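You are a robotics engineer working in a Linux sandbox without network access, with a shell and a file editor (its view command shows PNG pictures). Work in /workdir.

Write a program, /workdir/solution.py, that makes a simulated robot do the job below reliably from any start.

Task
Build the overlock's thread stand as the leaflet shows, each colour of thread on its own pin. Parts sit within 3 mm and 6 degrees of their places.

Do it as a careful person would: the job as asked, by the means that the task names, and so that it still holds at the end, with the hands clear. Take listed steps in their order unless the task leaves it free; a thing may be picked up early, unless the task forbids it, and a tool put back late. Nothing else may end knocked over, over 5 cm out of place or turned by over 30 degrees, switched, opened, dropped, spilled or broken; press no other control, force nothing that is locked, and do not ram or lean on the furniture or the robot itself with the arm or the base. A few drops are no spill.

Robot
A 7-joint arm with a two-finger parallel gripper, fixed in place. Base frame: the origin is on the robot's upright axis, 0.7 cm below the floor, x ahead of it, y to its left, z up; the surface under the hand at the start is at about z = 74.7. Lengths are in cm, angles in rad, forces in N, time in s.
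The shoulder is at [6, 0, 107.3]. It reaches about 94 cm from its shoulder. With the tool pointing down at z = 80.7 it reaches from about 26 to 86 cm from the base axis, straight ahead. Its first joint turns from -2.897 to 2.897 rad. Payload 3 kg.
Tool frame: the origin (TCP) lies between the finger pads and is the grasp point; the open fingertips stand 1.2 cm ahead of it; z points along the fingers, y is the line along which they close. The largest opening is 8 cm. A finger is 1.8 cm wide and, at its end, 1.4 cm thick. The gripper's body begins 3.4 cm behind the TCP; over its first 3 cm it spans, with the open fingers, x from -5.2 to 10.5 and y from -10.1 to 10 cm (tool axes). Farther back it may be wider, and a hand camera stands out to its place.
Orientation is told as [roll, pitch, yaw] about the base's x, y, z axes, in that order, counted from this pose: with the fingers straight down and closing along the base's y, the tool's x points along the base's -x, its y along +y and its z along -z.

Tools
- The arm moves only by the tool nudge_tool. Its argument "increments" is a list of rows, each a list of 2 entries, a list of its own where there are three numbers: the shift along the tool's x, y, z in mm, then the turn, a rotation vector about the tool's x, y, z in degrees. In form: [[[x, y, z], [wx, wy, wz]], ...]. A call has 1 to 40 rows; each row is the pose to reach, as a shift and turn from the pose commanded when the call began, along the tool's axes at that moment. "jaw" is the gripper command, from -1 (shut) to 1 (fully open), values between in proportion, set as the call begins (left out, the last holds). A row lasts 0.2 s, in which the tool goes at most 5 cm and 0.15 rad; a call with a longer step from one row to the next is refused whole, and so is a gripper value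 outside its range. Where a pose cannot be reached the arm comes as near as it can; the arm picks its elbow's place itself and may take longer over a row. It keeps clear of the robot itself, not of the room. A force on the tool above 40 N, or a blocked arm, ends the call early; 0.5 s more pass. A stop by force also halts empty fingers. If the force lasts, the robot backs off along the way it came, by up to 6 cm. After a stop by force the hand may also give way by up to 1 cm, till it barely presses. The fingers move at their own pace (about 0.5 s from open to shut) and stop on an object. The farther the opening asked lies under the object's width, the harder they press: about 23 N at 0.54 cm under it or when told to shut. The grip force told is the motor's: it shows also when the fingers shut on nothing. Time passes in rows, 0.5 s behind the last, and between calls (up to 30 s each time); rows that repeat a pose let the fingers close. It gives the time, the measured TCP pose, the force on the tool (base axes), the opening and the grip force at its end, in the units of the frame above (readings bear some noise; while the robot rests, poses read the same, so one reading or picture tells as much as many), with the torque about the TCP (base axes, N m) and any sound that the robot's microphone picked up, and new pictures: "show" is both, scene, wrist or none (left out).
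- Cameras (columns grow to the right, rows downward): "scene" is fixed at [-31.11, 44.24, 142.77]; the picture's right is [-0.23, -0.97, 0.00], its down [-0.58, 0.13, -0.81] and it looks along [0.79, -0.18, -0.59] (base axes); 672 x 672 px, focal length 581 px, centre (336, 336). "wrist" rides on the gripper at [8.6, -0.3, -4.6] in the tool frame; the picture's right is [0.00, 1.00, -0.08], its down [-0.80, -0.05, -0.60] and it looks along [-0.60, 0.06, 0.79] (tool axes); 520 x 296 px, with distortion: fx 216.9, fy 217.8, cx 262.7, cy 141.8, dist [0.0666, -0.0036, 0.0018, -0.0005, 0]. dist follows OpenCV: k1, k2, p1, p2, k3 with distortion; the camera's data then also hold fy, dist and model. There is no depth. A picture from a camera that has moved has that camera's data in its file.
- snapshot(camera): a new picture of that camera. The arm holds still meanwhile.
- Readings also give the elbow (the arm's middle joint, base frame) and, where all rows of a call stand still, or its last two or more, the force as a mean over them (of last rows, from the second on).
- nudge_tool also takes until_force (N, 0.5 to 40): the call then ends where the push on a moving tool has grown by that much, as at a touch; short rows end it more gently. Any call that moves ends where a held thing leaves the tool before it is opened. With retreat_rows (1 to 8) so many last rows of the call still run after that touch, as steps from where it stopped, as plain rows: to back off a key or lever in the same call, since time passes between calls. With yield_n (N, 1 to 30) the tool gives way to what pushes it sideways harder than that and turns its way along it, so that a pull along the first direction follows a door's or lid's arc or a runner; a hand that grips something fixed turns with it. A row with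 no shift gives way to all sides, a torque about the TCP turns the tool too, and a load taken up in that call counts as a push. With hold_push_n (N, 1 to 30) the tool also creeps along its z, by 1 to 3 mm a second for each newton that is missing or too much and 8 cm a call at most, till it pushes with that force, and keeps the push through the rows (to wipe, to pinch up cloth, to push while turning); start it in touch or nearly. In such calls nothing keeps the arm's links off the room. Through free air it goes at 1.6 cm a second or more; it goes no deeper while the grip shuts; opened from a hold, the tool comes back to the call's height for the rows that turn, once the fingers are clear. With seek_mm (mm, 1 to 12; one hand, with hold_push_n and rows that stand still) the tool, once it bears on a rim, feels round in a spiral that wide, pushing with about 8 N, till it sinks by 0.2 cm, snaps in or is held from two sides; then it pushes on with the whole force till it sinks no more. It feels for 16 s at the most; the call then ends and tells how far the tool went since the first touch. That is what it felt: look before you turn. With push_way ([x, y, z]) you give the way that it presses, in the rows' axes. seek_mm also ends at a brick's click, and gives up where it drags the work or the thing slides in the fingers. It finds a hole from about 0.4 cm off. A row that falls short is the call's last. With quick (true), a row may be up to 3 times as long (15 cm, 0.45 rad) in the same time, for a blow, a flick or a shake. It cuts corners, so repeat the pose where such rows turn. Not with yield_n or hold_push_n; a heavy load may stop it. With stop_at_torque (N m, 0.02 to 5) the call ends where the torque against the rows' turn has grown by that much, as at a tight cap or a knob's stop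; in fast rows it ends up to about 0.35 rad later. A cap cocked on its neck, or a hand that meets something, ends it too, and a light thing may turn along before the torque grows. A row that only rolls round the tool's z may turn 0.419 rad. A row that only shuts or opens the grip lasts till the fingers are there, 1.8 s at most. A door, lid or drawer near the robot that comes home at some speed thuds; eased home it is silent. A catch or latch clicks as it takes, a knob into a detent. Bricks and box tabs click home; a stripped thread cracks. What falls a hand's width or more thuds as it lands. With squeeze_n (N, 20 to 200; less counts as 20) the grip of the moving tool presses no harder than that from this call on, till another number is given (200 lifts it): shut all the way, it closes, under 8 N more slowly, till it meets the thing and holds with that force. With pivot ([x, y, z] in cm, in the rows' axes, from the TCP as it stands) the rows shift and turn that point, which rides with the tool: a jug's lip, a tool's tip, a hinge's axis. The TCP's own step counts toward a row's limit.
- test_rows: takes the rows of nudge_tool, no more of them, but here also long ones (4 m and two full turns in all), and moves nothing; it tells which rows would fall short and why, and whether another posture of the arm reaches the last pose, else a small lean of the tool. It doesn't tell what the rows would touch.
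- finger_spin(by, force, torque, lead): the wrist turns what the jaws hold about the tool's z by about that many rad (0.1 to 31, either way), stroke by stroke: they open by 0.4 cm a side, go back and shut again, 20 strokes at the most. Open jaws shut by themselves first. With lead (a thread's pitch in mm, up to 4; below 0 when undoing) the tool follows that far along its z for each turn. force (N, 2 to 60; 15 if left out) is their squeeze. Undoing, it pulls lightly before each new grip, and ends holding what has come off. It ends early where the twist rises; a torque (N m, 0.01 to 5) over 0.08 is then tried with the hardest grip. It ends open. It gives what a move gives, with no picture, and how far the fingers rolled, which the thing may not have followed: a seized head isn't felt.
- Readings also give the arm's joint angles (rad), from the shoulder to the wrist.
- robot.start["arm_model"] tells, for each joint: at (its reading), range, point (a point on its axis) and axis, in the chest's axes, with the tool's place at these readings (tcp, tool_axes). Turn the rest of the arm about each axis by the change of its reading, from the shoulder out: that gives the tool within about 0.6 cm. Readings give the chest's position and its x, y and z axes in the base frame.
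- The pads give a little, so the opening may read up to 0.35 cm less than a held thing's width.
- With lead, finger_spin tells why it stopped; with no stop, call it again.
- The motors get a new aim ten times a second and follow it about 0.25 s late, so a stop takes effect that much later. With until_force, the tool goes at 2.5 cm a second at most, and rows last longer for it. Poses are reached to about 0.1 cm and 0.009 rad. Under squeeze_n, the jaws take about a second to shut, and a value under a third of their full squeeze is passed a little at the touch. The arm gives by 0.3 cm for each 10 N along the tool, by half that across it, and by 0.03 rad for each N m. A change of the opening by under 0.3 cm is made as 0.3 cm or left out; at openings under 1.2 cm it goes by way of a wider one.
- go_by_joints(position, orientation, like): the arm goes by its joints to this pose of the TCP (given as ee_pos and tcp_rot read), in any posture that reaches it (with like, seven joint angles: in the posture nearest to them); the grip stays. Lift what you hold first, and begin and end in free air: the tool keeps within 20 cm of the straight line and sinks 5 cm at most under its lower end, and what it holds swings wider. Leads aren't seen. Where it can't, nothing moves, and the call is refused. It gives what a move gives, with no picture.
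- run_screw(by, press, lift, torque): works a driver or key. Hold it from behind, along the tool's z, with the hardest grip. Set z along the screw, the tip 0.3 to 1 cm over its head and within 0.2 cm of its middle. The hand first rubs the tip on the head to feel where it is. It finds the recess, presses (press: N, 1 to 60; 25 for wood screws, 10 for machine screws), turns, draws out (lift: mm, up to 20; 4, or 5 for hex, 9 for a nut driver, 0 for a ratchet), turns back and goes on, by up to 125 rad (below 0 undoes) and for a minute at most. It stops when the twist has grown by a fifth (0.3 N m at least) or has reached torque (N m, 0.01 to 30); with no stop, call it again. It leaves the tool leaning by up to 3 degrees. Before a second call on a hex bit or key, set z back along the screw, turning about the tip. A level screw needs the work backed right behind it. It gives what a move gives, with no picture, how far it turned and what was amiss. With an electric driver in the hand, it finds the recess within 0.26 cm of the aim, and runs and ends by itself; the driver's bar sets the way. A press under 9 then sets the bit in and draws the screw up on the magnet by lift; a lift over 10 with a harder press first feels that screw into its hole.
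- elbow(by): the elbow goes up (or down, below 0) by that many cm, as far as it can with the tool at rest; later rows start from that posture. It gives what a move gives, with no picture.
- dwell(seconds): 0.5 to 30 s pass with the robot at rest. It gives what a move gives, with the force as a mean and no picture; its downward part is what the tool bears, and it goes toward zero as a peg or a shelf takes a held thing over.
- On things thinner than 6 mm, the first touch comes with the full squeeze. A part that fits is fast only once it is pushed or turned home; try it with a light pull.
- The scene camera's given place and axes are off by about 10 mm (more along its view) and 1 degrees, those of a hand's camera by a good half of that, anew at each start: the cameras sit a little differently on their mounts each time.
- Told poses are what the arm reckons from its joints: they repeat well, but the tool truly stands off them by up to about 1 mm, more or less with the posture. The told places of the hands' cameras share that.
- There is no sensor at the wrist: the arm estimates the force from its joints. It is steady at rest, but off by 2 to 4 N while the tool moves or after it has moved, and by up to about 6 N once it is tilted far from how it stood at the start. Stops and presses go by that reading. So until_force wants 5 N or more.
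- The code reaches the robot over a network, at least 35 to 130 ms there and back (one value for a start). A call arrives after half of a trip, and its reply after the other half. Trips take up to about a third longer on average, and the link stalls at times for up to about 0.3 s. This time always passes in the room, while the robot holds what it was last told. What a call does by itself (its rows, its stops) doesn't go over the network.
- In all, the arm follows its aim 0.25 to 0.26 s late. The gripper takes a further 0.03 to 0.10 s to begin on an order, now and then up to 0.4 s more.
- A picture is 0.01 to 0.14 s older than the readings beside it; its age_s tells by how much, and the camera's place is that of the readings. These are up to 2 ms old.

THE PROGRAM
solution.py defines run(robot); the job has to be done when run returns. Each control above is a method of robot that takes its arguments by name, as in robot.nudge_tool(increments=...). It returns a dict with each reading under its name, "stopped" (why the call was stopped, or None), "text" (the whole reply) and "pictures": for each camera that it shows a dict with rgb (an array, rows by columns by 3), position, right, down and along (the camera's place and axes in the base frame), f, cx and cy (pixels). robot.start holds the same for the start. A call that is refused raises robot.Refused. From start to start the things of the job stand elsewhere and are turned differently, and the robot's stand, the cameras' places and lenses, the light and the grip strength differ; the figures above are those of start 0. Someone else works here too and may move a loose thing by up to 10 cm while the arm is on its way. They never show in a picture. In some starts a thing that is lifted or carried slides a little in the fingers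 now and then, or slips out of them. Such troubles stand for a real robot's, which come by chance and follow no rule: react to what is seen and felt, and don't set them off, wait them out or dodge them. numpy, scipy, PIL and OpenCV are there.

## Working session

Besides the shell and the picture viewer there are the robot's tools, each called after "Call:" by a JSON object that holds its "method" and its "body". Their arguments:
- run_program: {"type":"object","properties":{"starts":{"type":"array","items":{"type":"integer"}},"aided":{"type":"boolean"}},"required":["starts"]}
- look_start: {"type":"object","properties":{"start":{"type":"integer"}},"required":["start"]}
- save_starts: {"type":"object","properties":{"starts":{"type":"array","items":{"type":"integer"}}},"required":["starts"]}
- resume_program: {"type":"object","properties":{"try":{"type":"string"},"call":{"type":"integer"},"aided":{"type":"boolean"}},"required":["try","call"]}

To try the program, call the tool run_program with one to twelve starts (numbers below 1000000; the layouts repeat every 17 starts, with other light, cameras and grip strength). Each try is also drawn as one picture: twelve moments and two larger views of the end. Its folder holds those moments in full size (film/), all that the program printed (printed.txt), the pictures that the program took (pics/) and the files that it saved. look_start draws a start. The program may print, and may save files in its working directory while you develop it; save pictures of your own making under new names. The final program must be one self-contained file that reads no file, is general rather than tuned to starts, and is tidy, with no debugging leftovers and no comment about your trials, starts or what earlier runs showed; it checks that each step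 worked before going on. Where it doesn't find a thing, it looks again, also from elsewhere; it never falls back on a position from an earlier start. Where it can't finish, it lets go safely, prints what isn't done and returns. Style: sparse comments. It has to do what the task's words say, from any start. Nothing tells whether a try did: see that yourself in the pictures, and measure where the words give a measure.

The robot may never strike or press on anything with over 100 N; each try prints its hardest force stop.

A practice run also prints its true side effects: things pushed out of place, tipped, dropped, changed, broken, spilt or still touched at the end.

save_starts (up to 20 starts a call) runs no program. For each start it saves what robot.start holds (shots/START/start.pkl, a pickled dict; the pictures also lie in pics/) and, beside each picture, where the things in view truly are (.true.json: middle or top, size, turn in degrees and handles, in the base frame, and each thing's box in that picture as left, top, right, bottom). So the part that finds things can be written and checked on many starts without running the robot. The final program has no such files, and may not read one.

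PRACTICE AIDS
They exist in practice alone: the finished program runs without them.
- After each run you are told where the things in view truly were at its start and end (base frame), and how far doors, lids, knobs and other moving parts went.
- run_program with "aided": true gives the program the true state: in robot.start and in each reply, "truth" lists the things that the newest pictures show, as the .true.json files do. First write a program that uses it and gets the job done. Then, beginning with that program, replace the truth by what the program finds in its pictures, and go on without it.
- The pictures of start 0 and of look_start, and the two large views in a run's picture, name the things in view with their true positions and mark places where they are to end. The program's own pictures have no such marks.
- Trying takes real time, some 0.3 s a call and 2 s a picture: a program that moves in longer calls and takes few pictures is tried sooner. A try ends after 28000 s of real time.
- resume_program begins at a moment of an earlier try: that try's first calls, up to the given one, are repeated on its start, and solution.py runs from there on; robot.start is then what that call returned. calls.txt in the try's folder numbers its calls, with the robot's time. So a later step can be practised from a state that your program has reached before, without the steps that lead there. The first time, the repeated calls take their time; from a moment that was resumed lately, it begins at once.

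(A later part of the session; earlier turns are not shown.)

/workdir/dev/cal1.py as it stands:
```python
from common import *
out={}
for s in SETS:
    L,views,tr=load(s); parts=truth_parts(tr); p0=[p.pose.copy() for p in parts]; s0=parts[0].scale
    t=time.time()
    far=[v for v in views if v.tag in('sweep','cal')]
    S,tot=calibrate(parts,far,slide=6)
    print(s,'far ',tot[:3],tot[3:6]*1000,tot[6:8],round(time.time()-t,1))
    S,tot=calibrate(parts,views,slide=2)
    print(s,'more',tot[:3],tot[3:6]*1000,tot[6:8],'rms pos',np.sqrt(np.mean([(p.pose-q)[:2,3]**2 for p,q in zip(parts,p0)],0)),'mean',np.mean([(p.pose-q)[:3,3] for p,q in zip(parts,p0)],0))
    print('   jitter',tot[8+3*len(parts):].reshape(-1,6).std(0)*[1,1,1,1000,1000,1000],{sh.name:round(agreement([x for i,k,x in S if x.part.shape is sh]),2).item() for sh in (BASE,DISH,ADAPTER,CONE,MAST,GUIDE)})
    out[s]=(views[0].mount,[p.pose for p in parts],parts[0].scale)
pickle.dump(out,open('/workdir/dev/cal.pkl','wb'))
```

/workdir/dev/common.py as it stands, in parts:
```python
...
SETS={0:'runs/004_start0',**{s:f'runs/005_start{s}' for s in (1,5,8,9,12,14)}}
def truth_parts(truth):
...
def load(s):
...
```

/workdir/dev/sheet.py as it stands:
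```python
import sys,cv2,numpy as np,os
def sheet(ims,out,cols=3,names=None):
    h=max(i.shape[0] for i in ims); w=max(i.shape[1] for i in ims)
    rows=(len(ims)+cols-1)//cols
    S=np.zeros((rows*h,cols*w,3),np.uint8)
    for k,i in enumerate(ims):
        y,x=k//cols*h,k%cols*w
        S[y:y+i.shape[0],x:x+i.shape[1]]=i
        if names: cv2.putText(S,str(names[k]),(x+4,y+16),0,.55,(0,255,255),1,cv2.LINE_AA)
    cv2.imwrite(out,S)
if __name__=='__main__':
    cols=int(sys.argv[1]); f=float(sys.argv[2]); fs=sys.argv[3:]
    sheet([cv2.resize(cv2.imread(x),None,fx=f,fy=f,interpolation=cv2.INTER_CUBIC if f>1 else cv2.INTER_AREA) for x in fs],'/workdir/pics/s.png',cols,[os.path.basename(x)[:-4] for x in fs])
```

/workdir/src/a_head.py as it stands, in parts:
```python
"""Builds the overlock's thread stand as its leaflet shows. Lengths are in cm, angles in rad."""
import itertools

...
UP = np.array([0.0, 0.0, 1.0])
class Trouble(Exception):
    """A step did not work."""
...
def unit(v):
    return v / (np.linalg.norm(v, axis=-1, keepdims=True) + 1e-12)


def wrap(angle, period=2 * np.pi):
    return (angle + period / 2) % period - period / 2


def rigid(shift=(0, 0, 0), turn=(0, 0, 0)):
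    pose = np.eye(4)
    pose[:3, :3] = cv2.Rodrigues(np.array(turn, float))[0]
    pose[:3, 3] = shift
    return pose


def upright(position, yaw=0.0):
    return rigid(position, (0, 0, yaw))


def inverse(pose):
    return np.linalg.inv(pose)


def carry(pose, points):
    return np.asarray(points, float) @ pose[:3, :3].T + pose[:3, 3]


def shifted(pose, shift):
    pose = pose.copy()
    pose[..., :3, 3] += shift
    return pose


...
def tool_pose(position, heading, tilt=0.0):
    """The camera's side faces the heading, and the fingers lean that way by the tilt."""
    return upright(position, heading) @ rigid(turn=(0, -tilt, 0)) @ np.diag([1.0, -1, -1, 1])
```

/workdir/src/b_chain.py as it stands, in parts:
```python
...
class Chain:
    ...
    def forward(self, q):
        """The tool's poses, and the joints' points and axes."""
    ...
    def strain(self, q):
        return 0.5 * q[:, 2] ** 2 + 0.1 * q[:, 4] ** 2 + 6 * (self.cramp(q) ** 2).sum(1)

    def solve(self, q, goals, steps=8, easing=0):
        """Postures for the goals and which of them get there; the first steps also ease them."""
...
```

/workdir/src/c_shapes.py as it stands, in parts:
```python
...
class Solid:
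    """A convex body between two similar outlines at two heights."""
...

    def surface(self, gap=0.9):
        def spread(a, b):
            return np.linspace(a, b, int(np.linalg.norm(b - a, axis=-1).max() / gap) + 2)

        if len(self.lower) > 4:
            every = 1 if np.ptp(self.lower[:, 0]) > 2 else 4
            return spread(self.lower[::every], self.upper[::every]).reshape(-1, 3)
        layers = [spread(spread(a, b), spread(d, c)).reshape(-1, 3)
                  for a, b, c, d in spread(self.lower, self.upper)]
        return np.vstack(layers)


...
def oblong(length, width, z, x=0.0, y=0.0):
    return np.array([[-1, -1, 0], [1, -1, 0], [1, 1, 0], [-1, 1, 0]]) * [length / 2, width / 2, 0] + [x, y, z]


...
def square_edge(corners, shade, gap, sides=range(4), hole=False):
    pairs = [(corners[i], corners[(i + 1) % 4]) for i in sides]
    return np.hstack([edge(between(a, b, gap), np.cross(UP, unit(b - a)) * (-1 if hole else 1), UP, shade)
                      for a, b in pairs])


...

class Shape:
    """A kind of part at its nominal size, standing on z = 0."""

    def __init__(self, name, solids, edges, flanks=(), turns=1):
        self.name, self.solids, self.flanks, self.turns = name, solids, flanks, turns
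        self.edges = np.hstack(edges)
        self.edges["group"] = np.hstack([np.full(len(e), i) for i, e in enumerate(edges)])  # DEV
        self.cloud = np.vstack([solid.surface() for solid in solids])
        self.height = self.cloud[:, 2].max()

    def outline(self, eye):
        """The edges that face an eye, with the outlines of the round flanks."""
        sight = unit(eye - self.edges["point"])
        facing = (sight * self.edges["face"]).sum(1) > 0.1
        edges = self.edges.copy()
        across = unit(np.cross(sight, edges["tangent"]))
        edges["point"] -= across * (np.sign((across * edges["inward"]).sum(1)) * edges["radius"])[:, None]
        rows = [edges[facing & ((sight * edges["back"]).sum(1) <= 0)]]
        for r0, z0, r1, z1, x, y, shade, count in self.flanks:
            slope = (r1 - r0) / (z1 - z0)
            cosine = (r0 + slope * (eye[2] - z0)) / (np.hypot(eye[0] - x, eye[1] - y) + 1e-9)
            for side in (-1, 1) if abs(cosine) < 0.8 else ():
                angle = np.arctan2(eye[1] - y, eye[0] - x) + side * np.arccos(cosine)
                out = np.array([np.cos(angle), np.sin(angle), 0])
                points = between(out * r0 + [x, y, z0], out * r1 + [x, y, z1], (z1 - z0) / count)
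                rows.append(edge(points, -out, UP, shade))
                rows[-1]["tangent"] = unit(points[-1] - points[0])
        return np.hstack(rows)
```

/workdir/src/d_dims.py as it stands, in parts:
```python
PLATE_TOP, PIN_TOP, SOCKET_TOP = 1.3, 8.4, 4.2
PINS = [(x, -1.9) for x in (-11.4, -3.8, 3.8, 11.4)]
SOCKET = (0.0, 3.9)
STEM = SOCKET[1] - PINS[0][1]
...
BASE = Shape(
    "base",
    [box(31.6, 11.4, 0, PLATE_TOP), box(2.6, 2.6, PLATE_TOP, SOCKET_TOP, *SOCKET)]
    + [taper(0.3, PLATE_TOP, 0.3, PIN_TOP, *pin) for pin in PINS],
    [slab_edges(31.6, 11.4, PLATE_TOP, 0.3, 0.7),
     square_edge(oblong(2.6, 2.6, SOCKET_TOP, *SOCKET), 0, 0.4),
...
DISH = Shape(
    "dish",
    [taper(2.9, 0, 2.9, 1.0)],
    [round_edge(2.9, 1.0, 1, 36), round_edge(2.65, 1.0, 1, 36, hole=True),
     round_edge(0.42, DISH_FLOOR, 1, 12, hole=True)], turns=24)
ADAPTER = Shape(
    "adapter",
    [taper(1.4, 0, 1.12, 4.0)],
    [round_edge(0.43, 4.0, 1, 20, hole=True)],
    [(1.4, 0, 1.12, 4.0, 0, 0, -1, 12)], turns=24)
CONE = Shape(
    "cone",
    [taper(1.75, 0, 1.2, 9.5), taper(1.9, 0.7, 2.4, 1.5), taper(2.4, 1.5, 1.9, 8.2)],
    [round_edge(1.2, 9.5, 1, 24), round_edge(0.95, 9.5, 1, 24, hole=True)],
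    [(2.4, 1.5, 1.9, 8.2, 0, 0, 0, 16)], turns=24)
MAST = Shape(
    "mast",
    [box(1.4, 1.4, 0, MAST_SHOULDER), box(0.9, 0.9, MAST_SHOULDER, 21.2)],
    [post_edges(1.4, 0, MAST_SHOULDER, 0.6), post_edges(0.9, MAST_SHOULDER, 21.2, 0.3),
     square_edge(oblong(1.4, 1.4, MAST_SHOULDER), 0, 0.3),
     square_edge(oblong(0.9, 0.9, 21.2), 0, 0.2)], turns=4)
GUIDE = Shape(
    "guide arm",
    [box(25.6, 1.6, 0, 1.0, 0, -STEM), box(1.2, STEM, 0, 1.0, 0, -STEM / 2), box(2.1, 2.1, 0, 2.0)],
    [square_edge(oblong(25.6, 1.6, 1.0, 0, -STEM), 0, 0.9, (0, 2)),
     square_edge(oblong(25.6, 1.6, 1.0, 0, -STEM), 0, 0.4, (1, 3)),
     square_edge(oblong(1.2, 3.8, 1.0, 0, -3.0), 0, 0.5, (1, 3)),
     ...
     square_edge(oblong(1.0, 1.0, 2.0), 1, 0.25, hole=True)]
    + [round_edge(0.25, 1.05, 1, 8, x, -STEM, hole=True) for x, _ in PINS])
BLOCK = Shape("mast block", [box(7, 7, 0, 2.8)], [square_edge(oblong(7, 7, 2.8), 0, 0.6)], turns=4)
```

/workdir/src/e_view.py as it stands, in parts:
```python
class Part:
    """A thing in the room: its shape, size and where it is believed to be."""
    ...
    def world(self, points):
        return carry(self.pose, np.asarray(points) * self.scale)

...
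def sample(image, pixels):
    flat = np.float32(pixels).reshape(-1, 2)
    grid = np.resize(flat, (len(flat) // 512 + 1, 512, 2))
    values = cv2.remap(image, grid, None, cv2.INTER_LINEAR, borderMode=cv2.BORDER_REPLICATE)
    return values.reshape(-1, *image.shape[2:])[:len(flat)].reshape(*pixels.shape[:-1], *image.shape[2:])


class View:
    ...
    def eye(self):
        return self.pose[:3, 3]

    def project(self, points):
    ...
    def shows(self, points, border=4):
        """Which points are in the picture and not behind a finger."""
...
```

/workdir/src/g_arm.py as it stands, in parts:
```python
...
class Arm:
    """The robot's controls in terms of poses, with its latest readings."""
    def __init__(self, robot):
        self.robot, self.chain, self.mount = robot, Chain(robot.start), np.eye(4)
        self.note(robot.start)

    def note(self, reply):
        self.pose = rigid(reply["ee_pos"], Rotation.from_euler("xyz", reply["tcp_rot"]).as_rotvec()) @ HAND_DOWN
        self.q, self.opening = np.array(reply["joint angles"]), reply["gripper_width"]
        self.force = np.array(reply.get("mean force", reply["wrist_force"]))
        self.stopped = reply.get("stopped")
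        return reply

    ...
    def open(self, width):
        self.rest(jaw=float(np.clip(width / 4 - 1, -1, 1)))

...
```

```bash
cd /workdir; cat >> dev/common.py <<'E'
def shot(s):
    st=pickle.load(open(f'/workdir/shots/{s}/start.pkl','rb')); tr=[]
    for c in('scene','wrist'):
        j=json.load(open(f'/workdir/shots/{s}/pics/000_{c}.true.json')); j=j if isinstance(j,list) else j['things']
        for x in j:
            if not any(y['centre']==x['centre'] for y in tr): tr.append(x)
    return st,tr
E
python - <<'E'
import sys; sys.path.insert(0,'dev')
from common import *
for s in sorted(range(40),key=lambda s:s%17):
    st,tr=shot(s); p=st['pictures']['scene']; c=np.array(p['position'])+np.array(p['along'])*(74.3-p['position'][2])/p['along'][2]
    b=lambda c:np.degrees(np.arctan2(c[1],c[0]-6))
    P=[t for t in tr if t['name'] in('cone dish','cone adapter','overlock cone','square mast','thread guide arm','thread stand base')]
    bs=[b(t['centre']) for t in P]; base=[t for t in P if 'base' in t['name']]
    print(s,len(P),'tilt',max(t['tilt'] for t in P),'look',round(b(c)),'hand',round(b(st['ee_pos'])),'parts',round(min(bs)),round(max(bs)),'rmax',round(max(np.hypot(t['centre'][0]-6,t['centre'][1]) for t in P)),'base',[(t['centre'][:2],t['yaw'],t['size'][0],round(st['ee_pos'][2]-t['foot_top_z'][0],1)) for t in base])
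E
```

```text
0 15 tilt 0 look 23 hand 37 parts -9 76 rmax 77 base [([63.0, 27.9], -46.0, 29.6, 28.3)]
17 15 tilt 0 look 21 hand -34 parts -9 76 rmax 77 base [([63.0, 27.9], -46.0, 29.6, 27.4)]
34 15 tilt 0 look 23 hand -7 parts -9 76 rmax 77 base [([63.0, 27.9], -46.0, 29.6, 27.1)]
1 15 tilt 0 look 44 hand 29 parts 16 77 rmax 88 base [([52.6, 58.7], -44.0, 34.2, 30.5)]
18 15 tilt 0 look 41 hand 27 parts 16 77 rmax 88 base [([52.6, 58.7], -44.0, 34.2, 33.9)]
35 15 tilt 0 look 39 hand 44 parts 16 77 rmax 88 base [([52.6, 58.7], -44.0, 34.2, 27.5)]
2 15 tilt 0 look -18 hand -44 parts -47 22 rmax 86 base [([79.0, -7.0], -86.0, 31.0, 35.2)]
19 15 tilt 0 look -19 hand -25 parts -47 22 rmax 86 base [([79.0, -6.9], -86.0, 31.0, 28.4)]
36 15 tilt 0 look -11 hand -7 parts -47 22 rmax 86 base [([79.0, -6.9], -86.0, 31.0, 33.1)]
3 15 tilt 0 look 26 hand 2 parts -10 82 rmax 70 base [([54.4, 35.8], -53.0, 31.0, 35.2)]
20 15 tilt 0 look 29 hand 28 parts -10 82 rmax 70 base [([54.4, 35.8], -53.0, 31.0, 34.5)]
37 15 tilt 0 look 34 hand -25 parts -10 82 rmax 70 base [([54.3, 35.9], -53.0, 31.0, 36.6)]
4 15 tilt 0 look 49 hand -6 parts 19 91 rmax 84 base [([45.9, 65.7], -52.0, 31.1, 36.0)]
21 15 tilt 0 look 58 hand 24 parts 19 91 rmax 84 base [([45.9, 65.7], -52.0, 31.1, 28.7)]
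38 15 tilt 0 look 52 hand 3 parts 19 91 rmax 84 base [([45.9, 65.7], -52.0, 31.1, 33.8)]
5 15 tilt 0 look 17 hand 2 parts -11 63 rmax 85 base [([70.3, 29.4], -65.0, 33.1, 30.2)]
22 15 tilt 0 look 18 hand -5 parts -11 63 rmax 85 base [([70.2, 29.4], -65.0, 33.1, 27.2)]
39 15 tilt 0 look 16 hand -24 parts -11 63 rmax 85 base [([70.3, 29.4], -65.0, 33.1, 27.0)]
6 15 tilt 0 look 44 hand 34 parts -2 90 rmax 80 base [([51.8, 43.5], -43.0, 32.0, 29.4)]
23 15 tilt 0 look 43 hand -5 parts -2 90 rmax 80 base [([51.8, 43.5], -43.0, 32.0, 27.9)]
7 15 tilt 0 look 54 hand 25 parts 20 94 rmax 78 base [([41.6, 61.3], -44.0, 33.2, 33.3)]
24 15 tilt 0 look 61 hand 63 parts 20 94 rmax 78 base [([41.6, 61.3], -44.0, 33.2, 33.6)]
8 15 tilt 0 look 53 hand 52 parts 16 91 rmax 91 base [([55.9, 59.4], -35.0, 32.9, 32.3)]
25 15 tilt 0 look 55 hand 6 parts 16 91 rmax 91 base [([55.8, 59.4], -35.0, 32.9, 31.3)]
9 15 tilt 0 look 13 hand -3 parts -21 53 rmax 87 base [([71.6, 24.7], -43.0, 33.9, 30.9)]
26 15 tilt 0 look 8 hand -3 parts -21 53 rmax 87 base [([71.6, 24.7], -43.0, 33.9, 33.8)]
10 15 tilt 0 look 15 hand -34 parts -11 58 rmax 89 base [([74.4, 23.8], -66.0, 33.4, 34.0)]
27 15 tilt 0 look 30 hand 42 parts -11 58 rmax 89 base [([74.4, 23.8], -67.0, 33.4, 33.9)]
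11 15 tilt 0 look 58 hand 86 parts 9 90 rmax 75 base [([42.1, 52.3], -21.0, 32.5, 33.8)]
28 15 tilt 0 look 46 hand 46 parts 9 90 rmax 75 base [([42.1, 52.3], -21.0, 32.5, 27.2)]
12 15 tilt 0 look 61 hand 54 parts 30 103 rmax 81 base [([13.9, 76.4], 148.0, 29.2, 33.1)]
29 15 tilt 0 look 68 hand 39 parts 30 103 rmax 81 base [([13.9, 76.4], 148.0, 29.2, 33.4)]
13 15 tilt 0 look 29 hand 9 parts -2 73 rmax 81 base [([59.5, 35.4], -58.0, 34.1, 30.0)]
30 15 tilt 0 look 39 hand 57 parts -1 73 rmax 81 base [([59.5, 35.4], -58.0, 34.1, 30.8)]
14 15 tilt 0 look 53 hand 85 parts 16 89 rmax 85 base [([37.1, 58.9], 160.0, 31.1, 36.1)]
31 15 tilt 0 look 59 hand 80 parts 16 89 rmax 85 base [([37.1, 58.9], 160.0, 31.1, 29.5)]
15 15 tilt 0 look 50 hand 79 parts 14 77 rmax 87 base [([52.6, 59.8], -25.0, 29.4, 32.0)]
32 15 tilt 0 look 40 hand 11 parts 14 77 rmax 87 base [([52.6, 59.8], -25.0, 29.4, 35.2)]
16 15 tilt 0 look 37 hand 9 parts -2 66 rmax 81 base [([58.5, 36.0], -52.0, 33.9, 35.0)]
33 15 tilt 0 look 38 hand 47 parts -2 66 rmax 81 base [([58.6, 35.9], -52.0, 33.9, 37.2)]
```

```bash
cd /workdir
python - <<'E'
s=open('src/c_shapes.py').read()
s=s.replace('''    """A kind of part at its nominal size, standing on z = 0."""

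    def __init__(self, name, solids, edges, flanks=(), turns=1):
        self.name, self.solids, self.flanks, self.turns = name, solids, flanks, turns
''','''    """A kind of part at its nominal size, standing on z = 0; it looks the same in so many turns."""

    def __init__(self, name, solids, edges, flanks=(), turns=1, grips=()):
        self.name, self.solids, self.flanks, self.turns, self.grips = name, solids, flanks, turns, grips
        self.spins = np.array([upright((0, 0, 0), 2 * np.pi * k / turns) for k in range(turns)])
''')
s=s.replace('''class Shape:''','''Grip = collections.namedtuple("Grip", "point heading width cost")


class Shape:''')
open('src/c_shapes.py','w').write(s)
s=open('src/a_head.py').read()
s=s.replace("import itertools","import collections\nimport itertools")
open('src/a_head.py','w').write(s)
s=open('src/d_dims.py').read()
s=s.replace("12, hole=True)], turns=24)","12, hole=True)],\n    turns=24, grips=[Grip((0, 0, 1.0), 0, 5.75, 0)])")
s=s.replace("-1, 12)], turns=24)","-1, 12)],\n    turns=24, grips=[Grip((0, 0, 3.9), 0, 2.4, 0)])")
s=s.replace("0, 16)], turns=24)","0, 16)],\n    turns=24, grips=[Grip((0, 0, 7.3), 0, 4.0, 0), Grip((0, 0, 5.0), 0, 4.3, 1)])")
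s=s.replace("0, 0.2)], turns=4)","0, 0.2)],\n    turns=4, grips=[Grip((0, 0, 18.7), 0, 1.4, 0), Grip((0, 0, 14.0), 0, 1.4, 1)])")
s=s.replace("for x, _ in PINS])\n","""for x, _ in PINS],
    grips=[Grip((0, y, 1.0), side * np.pi / 2, width, cost)
           for y, width, cost in ((0, 2.2, 0), (-3.3, 1.2, 1)) for side in (-1, 1)]
    + [Grip((x, -STEM, 1.0), heading, 1.6, 3) for x in (-2, 2) for heading in (0, np.pi)])
""")
s+='''LEAFLET = Shape(
    "leaflet",
    [Solid(oblong(41.6, 19.1, 0), oblong(41.6, 0.4, 26.3, 0, 2.6))],
    [square_edge(oblong(41.6, 19.1, 0), 0, 2)])
'''
open('src/d_dims.py','w').write(s)
s=open('src/c_shapes.py').read()
s=s.replace('''    def surface(self, gap=0.9):
        def spread(a, b):
            return np.linspace(a, b, int(np.linalg.norm(b - a, axis=-1).max() / gap) + 2)

        if len(self.lower) > 4:
            every = 1 if np.ptp(self.lower[:, 0]) > 2 else 4
            return spread(self.lower[::every], self.upper[::every]).reshape(-1, 3)
        layers = [spread(spread(a, b), spread(d, c)).reshape(-1, 3)
                  for a, b, c, d in spread(self.lower, self.upper)]
        return np.vstack(layers)
''','''    def surface(self):
        """Points on its sides and top."""
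        gap = np.clip(np.ptp(self.corners, axis=0).min() / 6, 1.1, 2.5)

        def spread(a, b):
            return np.linspace(a, b, int(np.linalg.norm(b - a, axis=-1).max() / gap) + 2)

        if len(self.lower) > 4:
            every = 1 if np.ptp(self.lower[:, 0]) > 2 else 4
            return spread(self.lower[::every], self.upper[::every]).reshape(-1, 3)
        faces = [self.upper] + [(self.lower[i - 1], self.lower[i], self.upper[i], self.upper[i - 1]) for i in range(4)]
        points = np.vstack([spread(spread(a, b), spread(d, c)).reshape(-1, 3) for a, b, c, d in faces])
        return np.unique(points.round(3), axis=0)
''')
open('src/c_shapes.py','w').write(s)
E
cat > src/h_plan.py <<'E'

# ---------------------------------------------------------------- planning

# Boxes round the hand in the tool's axes: the low corner, the high corner and the margin to keep.
HAND = [((-2.6, -10.3, -10), (2.6, 10.3, -3.4), 0.4), ((-5.3, -2.4, -8.5), (-2.5, 2.4, -3.4), 0.5),
        ((2.5, -2, -10), (9, 2, -6), 0.6), ((-4.5, -9.5, -16), (4.5, 10, -10), 0.8),
        ((-5.3, -5.3, -27), (5.3, 5.3, -12), 0.8)]
FOREARM = ((-7, -12, -7), (7, 12, 40), 1.0)
TILTS = np.radians([0, 12, -12, 22, -20, 33, -33, 45, -45, 56, 68])
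HOVER = 8.0

Move = collections.namedtuple("Move", "cost grip opening pick q_pick place q_place slide")


class Room:
    """Tells how much room the arm has among some things on the table."""

    def __init__(self, arm, table, clouds):
        self.chain, self.table = arm.chain, table
        self.camera = (arm.camera + (-1.3, -1.7, -3), arm.camera + (2.3, 1.7, 1.1), 0.6)
        self.clouds = [np.float32(cloud) for cloud in clouds]

    def boxes(self, opening):
        half = opening / 2
        boxes = HAND + [self.camera]
        for thick, z0, z1, margin in ((1.5, -1.0, 1.2, 0.15), (2.9, -3.4, -1.0, 0.3)):
            boxes += [((-0.9, y, z0), (0.9, y + thick, z1), margin) for y in (half, -half - thick)]
        return boxes

    def forearms(self, q):
        _, points, axes = self.chain.forward(q)
        frames = np.tile(np.eye(4), (len(q), 1, 1))
        frames[:, :3] = np.stack([np.cross(axes[:, 4], axes[:, 5]), axes[:, 5], -axes[:, 4], points[:, 5]], -1)
        return frames

    def slack(self, frames, boxes):
        """For each frame, how far its boxes stay from the table and from each thing, beyond their margins."""
        corners = [np.array(list(itertools.product(*zip(low, high)))) for low, high, _ in boxes]
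        corners = np.einsum("nij,bcj->nbci", frames[:, :3, :3], corners) + frames[:, None, None, :3, 3]
        slack = np.full((len(frames), 1 + len(self.clouds)), 8.0)
        slack[:, 0] = (corners[..., 2].min(2) - [margin for *_, margin in boxes]).min(1) - self.table
        least, most = corners.min((0, 1, 2)) - 8, corners.max((0, 1, 2)) + 8
        back = np.float32(inverse(frames))
        for k, cloud in enumerate(self.clouds, 1):
            points = cloud[((cloud > least) & (cloud < most)).all(1)]
            local = back[:, :3, :3] @ points.T + back[:, :3, 3:]
            for low, high, margin in boxes if len(points) else ():
                outside = np.maximum(np.float32(low)[:, None] - local, local - np.float32(high)[:, None])
                slack[:, k] = np.minimum(slack[:, k], outside.max(1).min(1) - margin)
        return slack

    def rate(self, poses, opening, rise):
        """A posture and a cost for each pose that the tool is to reach from `rise` above it."""
        q, cost = np.zeros((len(poses), 7)), np.full(len(poses), np.inf)
        slack = self.slack(poses, self.boxes(opening))
        free = slack.min(1) >= 0
        if free.any():
            q[free], strain = self.chain.postures(poses[free])
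            above, reached = self.chain.solve(q[free], shifted(poses[free], UP * rise))
            slack = np.minimum(slack[free], self.slack(self.forearms(q[free]), [FOREARM]))
            total = (strain + self.chain.strain(above)) / 2 + 1.5 * np.exp(-slack[:, 1:] / 1.2).sum(1)
            total += 3 * (1 + poses[free, 2, 2]) + 30 * poses[free, 2, 1] ** 2
            cost[free] = np.where(reached & (slack.min(1) >= 0), total, np.inf)
        return q, cost

    def route(self, start, q_start, goal, q_goal, boxes):
        """The lowest roomy way: straight up, across by the joints and straight down to the goal.

        Gives the postures of the way across."""
        best, least = None, np.inf
        for height in self.table + np.arange(12, 62, 4):
            ends = [self.lifted(pose, q, height) for pose, q in ((start, q_start), (goal, q_goal))]
            if any(q is None for q in ends):
                continue
            legs = [ends, (q_start, ends[0]), (q_goal, ends[1])]
            legs = [np.linspace(a, b, int(np.abs((b - a) * [4, 4, 3, 3, 1, 1, 1]).max() / 0.2) + 2) for a, b in legs]
            across, *upright_legs = [min(self.slack(self.chain.forward(q)[0], boxes).min(),
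                                         self.slack(self.forearms(q), [FOREARM]).min()) for q in legs]
            cost = height / 10 + 20 * np.exp(-across / 1.2) + np.exp(-np.array(upright_legs)).sum()
            if across > 1 and cost < least:
                best, least = ends, cost
            if least < height / 10 + 0.4:
                break
        if best is None:
            raise Trouble("there is no clear way")
        return best

    def lifted(self, pose, q, height):
        """The posture at a height over the pose, drawn toward the robot if it is out of reach."""
        inward = unit((self.chain.shoulder - pose[:3, 3]) * [1, 1, 0])
        rise = UP * max(height - pose[2, 3], 0)
        goals = np.array([shifted(pose, rise + inward * pull) for pull in (0, 2, 4, 7, 11)])
        postures, reached = self.chain.solve(np.tile(q, (len(goals), 1)), goals, 12)
        return postures[reached.argmax()] if reached.any() else None


def plan(arm, room, part, goal, depth=0.0, slide=0.0):
    """The easiest way to take a part and set it at the goal, which it enters from `depth` above.

    Where the hand can't get lower, the part may be left to slide for the last stretch."""
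    best = Move(np.inf, *[None] * 7)
    itself = Room(arm, -np.inf, [part.shape.cloud * part.scale])
    for grip, tilt in itertools.product(part.shape.grips, TILTS):
        if grip.cost + 3 * (1 - np.cos(tilt)) + abs(tilt) > best.cost:
            continue
        width = grip.width * part.scale
        hold = tool_pose(np.array(grip.point) * part.scale, grip.heading, tilt)
        if itself.slack(hold[None], HAND + [itself.camera]).min() < 0:
            continue
        picks = part.pose @ part.shape.spins @ hold
        lowest = room.slack(picks, room.boxes(width)[-4:])[:, :1]
        picks = shifted(picks, UP * np.clip(0.08 - lowest, 0, 0.9))
        for spare in (2.4, 1.0):
            opening = min(width + spare, 8.0)
            q_picks, pick_costs = room.rate(picks, opening, HOVER)
            if np.isfinite(pick_costs).any():
                break
        else:
            continue
        i = pick_costs.argmin()
        seats = goal @ part.shape.spins @ inverse(part.pose @ part.shape.spins[i]) @ picks[i]
        for short in np.arange(0, slide + 0.01, 0.25):
            cost = grip.cost + abs(tilt) + pick_costs[i] + (2.4 - spare) + 0.2 * short
            if cost > best.cost:
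                break
            places = shifted(seats, UP * short)
            q_places, place_costs = room.rate(places, min(width + 1.2, 8.0), depth - short + 4)
            k = place_costs.argmin()
            if cost + place_costs[k] < best.cost:
                best = Move(cost + place_costs[k], grip, opening, picks[i], q_picks[i], places[k], q_places[k], short)
    return best
E
python - <<'E'
s=open('/workdir/src/g_arm.py').read()
s=s.replace('''        self.note(robot.start)

''','''        self.note(robot.start)
        self.aim = self.pose
        self.camera = carry(inverse(self.pose), robot.start["pictures"]["wrist"]["position"])

''',1)
open('/workdir/src/g_arm.py','w').write(s)
E
cat > dev/plan1.py <<'E'
from common import *
import types
def layout(s):
    st,tr=shot(s); parts=truth_parts(tr); z0=parts[0].pose[2,3]; sc=parts[0].scale
    lf=[t for k in range(s%17,40,17) for t in shot(k)[1] if t['name']=='leaflet']
    base=[p for p in parts if p.shape is BASE][0]; b=np.arctan2(base.pose[1,3],base.pose[0,3])
    lf=[t for t in lf if abs(wrap(np.radians(t['yaw'])+np.pi/2-b))<1 and np.linalg.norm(t['centre'][:2]-base.pose[:2,3])<45]
    if lf:
        F=upright([*lf[0]['centre'][:2],z0],np.radians(lf[0]['yaw']))
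        parts+=[Part(LEAFLET,F),Part(LEAFLET,F@upright((44,7.2,0),np.pi))]
    if not any(p.shape is BLOCK for p in parts):
        m=[p for p in parts if p.shape is MAST][0]; parts.append(Part(BLOCK,shifted(m.pose,-UP*.8),sc))
    return st,parts,base,z0,bool(lf)
if __name__=='__main__':
  for s in map(int,sys.argv[1:]):
    st,parts,base,z0,lf=layout(s); arm=Arm(types.SimpleNamespace(start=st)); sc=base.scale; t=time.time(); out=[]
    pose,q=arm.pose,arm.q; tr=0
    jobs=[(DISH,(*p,PLATE_TOP),7.1,4.5) for p in PINS]+[(sh,(*p,PLATE_TOP+.4),6.7,2) for sh in (ADAPTER,CONE) for p in PINS]+[(MAST,(*SOCKET,PLATE_TOP),2.9,0),(GUIDE,(*SOCKET,20.5),2,0)]
    for sh,pt,depth,slide in jobs:
        part=[p for p in parts if p.shape is sh and not getattr(p,'done',0)][0]; goal=base.pose@rigid(np.array(pt)*sc)
        room=Room(arm,z0,[p.world(p.shape.cloud) for p in parts if p is not part])
        m=plan(arm,room,part,goal,depth*sc,slide)
        if np.isfinite(m.cost):
            b=lambda P:np.arctan2(P[1,3],P[0,3]-6); hd=lambda P:int(np.degrees(wrap(np.arctan2(P[0,1],-P[1,1])-b(P))))
            out.append(f"{sh.name[0]}{m.cost:.1f}/t{int(round(np.degrees(np.arcsin(m.pick[2,0]))))}/{hd(m.pick)}>{hd(m.place)}"+(f"/s{m.slide}" if m.slide else '')+(f"/g{m.grip.cost}" if m.grip.cost else ''))
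        else: out.append(sh.name+' FAIL')
        part.pose=goal; part.done=1
    print(s,lf,round(time.time()-t),' '.join(out),flush=True)
E
(OMP_NUM_THREADS=1 python dev/plan1.py 0 1 2 3 4 5 6 7 > /tmp/a.txt 2>&1 & OMP_NUM_THREADS=1 python dev/plan1.py 8 9 10 11 12 13 14 15 16 > /tmp/b.txt 2>&1; wait); cat /tmp/a.txt /tmp/b.txt
```

```text
Traceback (most recent call last):
  File "/workdir/dev/plan1.py", line 1, in <module>
    from common import *
  File "/workdir/dev/common.py", line 4, in <module>
    for _f in sorted(glob.glob('/workdir/src/*.py')): exec(compile(open(_f).read(),_f,'exec'))
                                                      ~~~~^^^^^^^^^^^^^^^^^^^^^^^^^^^^^^^^^^^^
  File "/workdir/src/d_dims.py", line 55, in <module>
    LEAFLET = Shape(
  File "/workdir/src/c_shapes.py", line 121, in __init__
    self.cloud = np.vstack([solid.surface() for solid in solids])
                            ~~~~~~~~~~~~~^^
  File "/workdir/src/c_shapes.py", line 34, in surface
    points = np.vstack([spread(spread(a, b), spread(d, c)).reshape(-1, 3) for a, b, c, d in faces])
                        ~~~~~~^^^^^^^^^^^^^^^^^^^^^^^^^^^^
  File "/workdir/src/c_shapes.py", line 28, in spread
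    return np.linspace(a, b, int(np.linalg.norm(b - a, axis=-1).max() / gap) + 2)
                                                ~~^~~
ValueError: operands could not be broadcast together with shapes (2,3) (9,3) 
Traceback (most recent call last):
  File "/workdir/dev/plan1.py", line 1, in <module>
    from common import *
  File "/workdir/dev/common.py", line 4, in <module>
    for _f in sorted(glob.glob('/workdir/src/*.py')): exec(compile(open(_f).read(),_f,'exec'))
                                                      ~~~~^^^^^^^^^^^^^^^^^^^^^^^^^^^^^^^^^^^^
  File "/workdir/src/d_dims.py", line 55, in <module>
    LEAFLET = Shape(
  File "/workdir/src/c_shapes.py", line 121, in __init__
    self.cloud = np.vstack([solid.surface() for solid in solids])
                            ~~~~~~~~~~~~~^^
  File "/workdir/src/c_shapes.py", line 34, in surface
    points = np.vstack([spread(spread(a, b), spread(d, c)).reshape(-1, 3) for a, b, c, d in faces])
                        ~~~~~~^^^^^^^^^^^^^^^^^^^^^^^^^^^^
  File "/workdir/src/c_shapes.py", line 28, in spread
    return np.linspace(a, b, int(np.linalg.norm(b - a, axis=-1).max() / gap) + 2)
                                                ~~^~~
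ValueError: operands could not be broadcast together with shapes (2,3) (9,3) 
```

```bash
cd /workdir; sed -i 's/spread(spread(a, b), spread(d, c)).reshape(-1, 3) for a, b, c, d in faces/spread(*ends) for a, b, c, d in faces for ends in spread(np.array([a, d]), np.array([b, c]))/' src/c_shapes.py
(OMP_NUM_THREADS=1 python dev/plan1.py 0 1 2 3 4 5 6 7 > /tmp/a.txt 2>&1 & OMP_NUM_THREADS=1 python dev/plan1.py 8 9 10 11 12 13 14 15 16 > /tmp/b.txt 2>&1; wait); cat /tmp/a.txt /tmp/b.txt | tail -20
```

```text
0 True 17 d1.5/t0/-111>-141/s4.0 d1.5/t0/-38>165/s4.5 d1.6/t0/177>96/s4.5 d1.7/t0/-108>87/s4.5 a1.2/t0/-29>-81/s0.75 a1.4/t0/-83>-104/s2.0 a2.3/t12/-167>-113/s2.0 a1.3/t0/84>102/s1.75 c2.1/t-12/-39>128/s1.25 c1.1/t0/129>105/s2.0 c1.3/t0/14>-83/s2.0 c1.1/t0/-131>87/s1.75 m0.1/t0/-65>-163 g3.0/t-12/-145>-162/g1
1 False 13 d2.1/t0/117>89/s4.5 d2.1/t0/96>-158/s4.5 d1.8/t0/97>132/s4.5 d1.7/t0/85>-145/s4.5 a2.1/t0/-14>-150/s1.5 a2.3/t0/-49>-128/s1.75 a1.2/t0/155>132/s1.5 a1.3/t0/-85>-55/s1.5 c4.9/t-33/-155>119/s0.75 c0.9/t0/117>-98/s2.0 c1.0/t0/-173>-92/s2.0 c0.9/t0/-2>-100/s2.0 m0.8/t-20/177>174 g2.6/t-12/-178>174/g1
2 False 14 d2.3/t0/149>-104/s4.25 d2.1/t12/-74>141/s4.25 d1.4/t0/-140>87/s4.5 d1.8/t0/120>78/s4.5 a1.4/t0/77>90/s1.0 a4.2/t12/-131>96/s2.0 a1.5/t0/171>-77/s1.0 adapter FAIL c5.3/t45/55>-119/s1.75 c1.0/t0/-34>96/s1.75 c1.8/t-12/-76>-77/s1.5 c1.3/t0/-108>78/s2.0 m0.1/t0/-45>99 g2.0/t0/172>-170/g1
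3 False 14 d1.9/t0/123>94/s4.5 d2.7/t0/153>-33/s4.5 d1.8/t0/107>-130/s4.5 d1.4/t0/100>-18/s4.5 a2.5/t12/153>-130/s1.25 a1.3/t0/-149>-93/s1.25 a1.3/t0/156>-115/s1.75 a4.6/t22/-76>116/s1.25 c0.8/t0/149>-100/s1.0 c1.0/t0/-120>-93/s2.0 c1.0/t0/-124>-85/s2.0 c1.1/t0/171>-93/s2.0 m0.1/t0/-151>-89 g2.1/t0/-158>-179/g1
4 False 15 d2.4/t0/-142>-58/s4.25 d1.5/t0/127>-68/s4.5 d1.4/t0/90>-168/s4.5 d2.4/t12/-44>107/s4.5 a1.3/t0/-157>-73/s1.25 a1.2/t0/120>-113/s1.25 a1.4/t0/-176>-108/s1.25 a2.1/t-12/-117>-72/s2.0 c0.7/t0/-89>-118/s1.0 c1.3/t0/-68>-113/s2.0 c1.1/t0/-166>-108/s2.0 c1.0/t0/94>-87/s2.0 m0.8/t-20/-146>160 g2.1/t0/-174>159/g1
5 False 13 d2.2/t0/-5>-144/s4.5 d1.7/t0/-165>-152/s4.5 d2.8/t0/-60>-146/s4.5 d1.7/t0/96>145/s4.5 a1.1/t0/-176>-144/s1.25 a1.1/t0/86>-122/s1.5 a1.7/t0/-130>-116/s1.75 a1.4/t0/160>-109/s1.5 c1.0/t12/-7>95/s1.0 c1.0/t0/-176>-92/s2.0 cone FAIL c1.0/t0/-126>-109/s2.0 m0.1/t0/137>90 g2.4/t-12/-144>-179/g1
6 False 15 d1.4/t0/88>-37/s4.5 d1.5/t0/-129>-150/s4.5 d1.8/t0/73>-22/s4.5 d1.7/t0/-102>134/s4.5 a1.7/t0/-170>-52/s1.25 a2.0/t0/147>-120/s1.5 a1.7/t0/-24>-112/s1.75 a1.4/t0/-100>134/s1.5 c0.8/t0/134>97/s1.0 c1.0/t0/-167>-90/s2.0 c1.0/t0/-116>-97/s2.0 c2.2/t12/-168>89/s1.5 m0.1/t0/-44>-86 g3.2/t-12/-161>-176/g1
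7 False 13 d1.5/t0/-69>-173/s4.5 d1.5/t0/3>-167/s4.5 d1.5/t0/-93>139/s4.5 d2.4/t12/-79>115/s4.5 a1.4/t0/-147>-113/s1.25 a1.2/t0/122>-122/s1.25 a1.6/t0/120>-100/s1.25 a1.8/t0/-148>-94/s1.25 c0.8/t0/-105>-113/s0.25 c0.9/t0/-178>87/s1.75 c0.9/t0/165>-100/s2.0 c2.4/t12/-37>100/s1.5 m0.1/t0/174>166 g2.5/t-12/167>166/g1
8 False 12 d1.4/t0/-171>-33/s4.5 d1.6/t0/-50>-147/s4.5 d4.7/t33/-28>68/s3.25 d1.8/t0/-114>103/s4.5 a1.1/t0/117>-48/s1.25 a1.1/t0/110>-87/s1.25 a1.2/t0/102>-81/s1.25 a1.2/t0/99>-61/s1.25 c0.6/t0/-47>101/s0.25 c1.2/t0/166>-87/s2.0 c1.1/t0/177>-81/s2.0 c0.9/t0/-119>-76/s2.0 m2.8/t45/-15>4 g1.6/t0/179>-175/g1
9 False 11 d1.7/t0/-100>-27/s4.5 d1.9/t0/-2>-125/s4.5 d1.6/t0/82>-14/s4.5 d1.9/t0/131>125/s4.5 a2.7/t12/-138>-27/s1.5 a1.5/t0/-154>-65/s1.5 a3.1/t12/1>105/s1.5 a3.5/t12/167>-99/s2.0 c0.6/t0/-157>92/s0.25 c0.9/t0/-49>-65/s2.0 c0.9/t0/-114>-59/s2.0 c4.4/t-33/-151>170/s2.0 m0.4/t12/-24>-155 g2.3/t0/-172>-153/g1
10 False 14 d1.8/t0/-15>-124/s4.5 d1.5/t0/87>-148/s4.5 d1.5/t0/97>143/s4.5 d3.0/t0/129>-75/s4.5 a1.0/t0/92>85/s1.25 a2.4/t0/138>-118/s1.5 a1.2/t0/-83>-51/s1.5 a3.6/t-20/-140>-120/s1.75 c0.9/t0/167>100/s0.25 c4.2/t33/-6>91/s2.0 c0.9/t0/-118>-81/s2.0 c0.9/t0/-178>-75/s2.0 m0.9/t22/-45>4 g2.8/t-12/-154>-175/g1
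11 False 14 d1.9/t0/-128>-26/s4.5 d1.5/t0/155>-139/s4.5 d1.6/t0/88>-27/s4.5 d2.3/t0/83>69/s4.5 a1.0/t0/-16>-41/s1.25 a1.9/t0/124>-79/s1.25 a1.4/t0/170>-72/s1.25 a2.3/t0/86>69/s2.0 c0.6/t0/-62>93/s0.25 c1.3/t0/-175>-79/s2.0 c2.2/t-12/5>-57/s1.5 c1.1/t0/-65>-65/s2.0 m0.1/t0/0>102 g1.9/t0/-179>-166/g1
12 False 17 d1.7/t0/119>-63/s4.5 d2.7/t-12/116>-83/s3.25 d1.3/t0/138>-162/s4.5 d2.1/t12/-69>-2/s4.5 a1.4/t0/-97>-63/s1.25 a1.6/t0/139>-113/s1.0 a1.4/t0/-100>-117/s2.0 a1.9/t-12/152>-167/s2.0 c1.7/t12/-140>-123/s1.0 c1.6/t-12/-36>96/s1.5 c1.2/t0/118>92/s2.0 c1.6/t-12/-10>-167/s1.75 m0.1/t0/-83>-117 g1.8/t0/156>-26/g1
13 True 16 d2.7/t-12/-6>-147/s4.5 d1.9/t0/88>-155/s4.5 d1.7/t0/109>107/s4.5 d3.0/t0/168>84/s4.5 a1.2/t0/-114>-147/s1.5 a2.1/t0/139>-95/s1.5 a1.6/t0/129>-72/s1.5 a1.9/t0/-118>84/s1.5 c1.2/t0/-97>92/s0.25 c1.2/t0/-149>-95/s2.0 c1.0/t0/-137>-87/s2.0 c3.3/t22/72>-20/s2.0 m0.1/t0/-66>178 g2.0/t0/-165>178/g1
14 True 15 d1.9/t0/145>-118/s4.5 d1.5/t0/107>160/s4.5 d1.7/t0/111>154/s4.5 d1.5/t0/141>148/s4.5 a1.5/t0/100>-163/s1.25 a1.5/t0/126>175/s2.0 a1.7/t0/-176>139/s1.75 a2.1/t0/-64>133/s1.25 c5.9/t45/52>46/s1.75 c1.7/t0/-147>85/s2.0 c1.1/t0/-170>94/s2.0 c1.0/t0/-71>103/s2.0 m0.1/t0/165>-81 g1.8/t0/-165>7/g1
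15 False 15 d1.3/t0/85>-84/s4.5 d1.6/t0/123>-34/s4.5 d1.5/t0/81>90/s4.5 d1.5/t0/114>110/s4.5 a2.2/t0/-77>-84/s0.75 a5.2/t-12/72>-109/s2.0 a1.5/t0/-116>-74/s1.0 a1.2/t0/-112>-69/s1.0 c1.0/t0/133>95/s0.75 c12.4/t68/-46>55/s2.0 c1.7/t0/179>-74/s2.0 c1.0/t0/179>-69/s2.0 m0.1/t0/-178>102 g2.4/t0/-169>-167/g1
16 False 14 d2.0/t0/150>-127/s4.5 d2.6/t0/-151>-135/s4.5 d3.0/t12/-59>97/s4.5 d1.7/t0/-130>-60/s4.5 a1.5/t0/82>-142/s1.5 a1.1/t0/99>-120/s1.5 a1.5/t0/-18>-52/s1.5 a1.5/t0/92>-60/s1.25 c0.7/t0/-139>-112/s0.25 c1.4/t12/-114>104/s1.5 c0.9/t0/-98>-82/s2.0 c3.1/t33/65>104/s2.0 m0.1/t0/-64>-86 g1.9/t0/-172>-176/g1
```

```bash
cd /workdir; python dev/cal1.py | grep -v far | cut -c1-200; cat > dev/col1.py <<'E'
from common import *
cal=pickle.load(open('/workdir/dev/cal.pkl','rb'))
def tone(rgb):
    l=np.log(rgb+6); return np.stack([l@[.3,.5,.2],l[...,0]-l[...,1],l[...,2]-l[...,1]],-1)
for s in SETS:
    L,views,tr=load(s); parts=truth_parts(tr); views[0].mount[:]=cal[s][0]
    for p,q in zip(parts,cal[s][1]): p.pose=q
    base=parts[0]; assert base.shape is BASE
    T=[];C={}
    for v in views:
        g=base.world(np.array([[x,y,0] for x in range(-30,31,2) for y in range(-30,31,2)])); g=g[(np.hypot(g[:,0],g[:,1])<np.hypot(*base.pose[:2,3]))]; g=g[v.shows(g)]
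        if len(g)<60: continue
        t=np.median(tone(sample(v.rgb,v.project(g))),0); T.append(t)
        if v.tag not in('sweep','cal'): continue
        for i,p in enumerate(parts):
            pt={'base':(7,2,1.3),'dish':(1.5,0,.4),'adapter':(0,0,2),'cone':(0,0,3),'mast':(0,0,10),'guide arm':(7,-5.8,1),'mast block':(2.3,2.3,2.8)}[p.shape.name]
            w=p.world([pt])
            if v.shows(w)[0]: C.setdefault(i,[]).append(tone(sample(v.rgb,v.project(w)))[0]-t)
    T=np.array(T); print(s,'table',T.mean(0).round(2),T.std(0).round(3))
    seen=set()
    print('    ',' '.join(f"{parts[i].shape.name[:6]}{np.median(c,0).round(2)}" for i,c in sorted(C.items(),key=lambda e:parts[e[0]].shape.name) if parts[i].shape is CONE or not (parts[i].shape in seen or seen.add(parts[i].shape))))
E
python dev/col1.py | tr -s ' '
```

```text
0 more [-0.    -0.021 -0.042] [-1.162  0.085  0.014] [ 0.03  -0.003] rms pos [0.057 0.065] mean [-0.031  0.051  0.031]
   jitter [0.009 0.009 0.011 0.421 0.269 0.282] {'base': 0.54, 'dish': 0.65, 'adapter': 0.58, 'cone': 0.65, 'mast': 0.68, 'guide arm': 0.7}
1 more [ 0.009 -0.015  0.008] [-0.247 -0.336  0.132] [ 0.032 -0.001] rms pos [0.052 0.08 ] mean [ 0.033  0.073 -0.096]
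   jitter [0.012 0.009 0.012 0.354 0.34  0.323] {'base': 0.49, 'dish': 0.71, 'adapter': 0.76, 'cone': 0.76, 'mast': 0.78, 'guide arm': 0.75}
5 more [ 0.004 -0.034 -0.041] [-0.725 -0.208 -0.407] [ 0.068 -0.002] rms pos [0.083 0.048] mean [ 0.071  0.003 -0.17 ]
   jitter [0.024 0.019 0.018 0.725 0.75  0.666] {'base': 0.51, 'dish': 0.61, 'adapter': 0.64, 'cone': 0.62, 'mast': 0.56, 'guide arm': 0.69}
8 more [ 0.016  0.012 -0.042] [-0.171 -0.522 -0.129] [ 0.052 -0.002] rms pos [0.04  0.036] mean [-0.025  0.019 -0.085]
   jitter [0.006 0.007 0.011 0.181 0.293 0.213] {'base': 0.5, 'dish': 0.68, 'adapter': 0.54, 'cone': 0.62, 'mast': 0.0, 'guide arm': 0.72}
9 more [ 0.008  0.014 -0.055] [0.096 0.024 0.072] [ 0.047 -0.002] rms pos [0.03  0.037] mean [ 0.006 -0.004 -0.034]
   jitter [0.009 0.006 0.012 0.263 0.224 0.172] {'base': 0.62, 'dish': 0.76, 'adapter': 0.69, 'cone': 0.74, 'mast': 0.83, 'guide arm': 0.76}
12 more [0.027 0.006 0.036] [ 0.231 -0.241 -0.156] [-0.061 -0.002] rms pos [0.083 0.051] mean [ 0.073  0.033 -0.015]
   jitter [0.01  0.009 0.015 0.214 0.235 0.239] {'base': 0.57, 'dish': 0.63, 'adapter': 0.69, 'cone': 0.66, 'mast': 0.73, 'guide arm': 0.68}
14 more [-0.006 -0.008 -0.013] [-0.224 -0.056  0.155] [ 0.001 -0.002] rms pos [0.05 0.09] mean [-0.033  0.079 -0.018]
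   jitter [0.009 0.006 0.008 0.18  0.21  0.266] {'base': 0.51, 'dish': 0.63, 'adapter': 0.77, 'cone': 0.65, 'mast': 0.69, 'guide arm': 0.74}
0 table [ 4.67 -0.17 -0.1 ] [0.103 0.005 0.014]
 adapte[-1.15 0.07 0.15] base[-0.49 0.01 0.09] cone[-0.73 0.47 -0.95] cone[-1.25 1.39 0.34] cone[-0.13 0.08 0.06] cone[-1.24 -0.29 0.63] dish[0.45 0.1 0.08] guide [0.08 0.03 0.16] mast[-0.65 0.05 -0.04] mast b[-0.24 0.24 -0.17]
1 table [ 4.82 -0.1 -0.18] [0.098 0.002 0.005]
 adapte[-1.26 0.06 0.06] base[-0.34 0.01 0.06] cone[-0.87 1.16 0.38] cone[0.2 0.09 0.04] cone[-0.45 0.42 -0.63] cone[-0.88 -0.22 0.48] dish[0.6 0.08 0.06] guide [0.22 0.05 0.1 ] mast[-0.51 0.09 -0.04] mast b[-0.31 0.21 -0.16]
5 table [ 4.97 -0.13 -0.02] [0.081 0.003 0.006]
 adapte[-1.44 0.05 0.02] base[-0.36 0.02 0.05] cone[-0.49 0.49 -0.87] cone[-0.99 1.33 0.37] cone[0.09 0.11 0.02] cone[-0.95 -0.24 0.54] dish[0.5 0.11 0.05] guide [0.22 0.07 0.1 ] mast[-0.43 0.05 -0.06] mast b[-0.09 0.23 -0.18]
8 table [ 4.7 -0.1 -0.1] [0.073 0.004 0.008]
 adapte[-1.35 0.03 0.06] base[-0.39 -0.02 0.04] cone[-0.57 0.34 -1. ] cone[-1.12 1.17 -0.03] cone[-1.05 -0.1 0.59] cone[0.03 0.06 0.03] dish[0.55 0.09 0.06] guide [0.11 0.04 0.12]
9 table [ 4.87 -0.19 -0.19] [0.099 0.005 0.005]
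 adapte[-1.4 0.05 0.09] base[-0.41 -0.01 0.06] cone[-0.73 0.43 -0.75] cone[-1.44 -0.3 0.57] cone[-1.23 1.37 0.47] cone[-0.18 0.08 0.03] dish[0.55 0.08 0.07] guide [0.07 0.03 0.12] mast[-0.59 0. -0.03] mast b[-0.41 0.26 -0.18]
12 table [ 4.96 -0.18 -0.16] [0.058 0.003 0.003]
 adapte[-1.35 0.09 0.08] base[-0.18 0.03 0.06] cone[-0.58 0.39 -0.88] cone[-1.17 1.19 0.03] cone[-1.2 -0.12 0.59] cone[-0.12 0.09 0.03] dish[0.43 0.11 0.04] guide [0.03 0.07 0.1 ] mast[-0.6 0.09 -0.06] mast b[-0.43 0.2 -0.17]
14 table [ 4.89 -0.01 -0.07] [0.06 0.003 0.004]
 adapte[-1.42 0.07 0.07] base[-0.11 0.03 0.06] cone[-0.85 1.07 0.15] cone[0.19 0.09 0.05] cone[-0.45 0.37 -0.74] cone[-1.07 -0.15 0.53] dish[0.59 0.08 0.06] guide [0.15 0.06 0.12] mast[-0.57 0.09 -0.02] mast b[-0.31 0.26 -0.2 ]
```

```bash
cd /workdir; cat > dev/ortho1.py <<'E'
from common import *
def tone(rgb):
    l=np.log(cv2.GaussianBlur(rgb,(0,0),0.9)+6); return np.stack([l@np.float32([.3,.5,.2]),l[...,0]-l[...,1],l[...,2]-l[...,1]],-1)
ims=[]
for s in (0,8,14):
    L,views,tr=load(s); views=[v for v in views if v.tag in('sweep','cal')]
    p=L[0][1]['pictures']['scene']; c=np.array(p['position'])+np.array(p['along'])*(74.3-p['position'][2])/p['along'][2]
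    b=np.arctan2(c[1],c[0]-6); F=upright(c,b-np.pi/2); z0=tr[0]['foot_top_z'][0]; F[2,3]=z0
    X,Y=np.meshgrid(np.arange(-75,75,.4),np.arange(55,-45,-.4)); G=carry(F,np.stack([X,Y,0*X],-1))
    t0=time.time(); S=[]
    for v in views:
        t=sample(tone(v.rgb),v.project(G)); t[~v.shows(G)]=np.nan; S.append(t)
    S=np.array(S); near=S[:,np.hypot(X,Y)<25].reshape(-1,3); near=near[~np.isnan(near[:,0])]
    m=np.median(near[:,1:],0)
    for _ in range(10): w=np.exp(-((near[:,1:]-m)**2).sum(1)/.04**2); m=w@near[:,1:]/w.sum()
    for t in S:
        ok=(np.linalg.norm(t[...,1:]-m,axis=-1)<.03)
        t-=[np.median(t[ok][:,0]) if ok.sum()>50 else np.nan,*m]
    med=np.nanmedian(S,0); tab=np.nan_to_num(np.exp(-((S/[.45,.05,.05])**2).sum(-1)))
    print(s,time.time()-t0,np.hypot(c[0]-6,c[1]))
    g=med[...,0]-.3*med[...,1]-.2*med[...,2]
    im=np.uint8(np.clip(np.nan_to_num(np.exp(np.stack([g+med[...,2]*2-.12,g,g+med[...,1]*2-.18],-1))*130),0,255))
    tab=np.array([cv2.GaussianBlur(x,(0,0),1) for x in tab])
    ims+=[im,cv2.cvtColor(np.uint8(tab.max(0)*255),8)]
sheet([cv2.resize(i,None,fx=2,fy=2) for i in ims],'/workdir/pics/s.png',2)
E
python dev/ortho1.py 2>&1 | grep -v -i warn
```

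```text
  med=np.nanmedian(S,0); tab=np.nan_to_num(np.exp(-((S/[.45,.05,.05])**2).sum(-1)))
0 0.6420700550079346 58.52468409137551
8 0.5684082508087158 69.10075219018478
14 0.550835371017456 63.092541767647184
```

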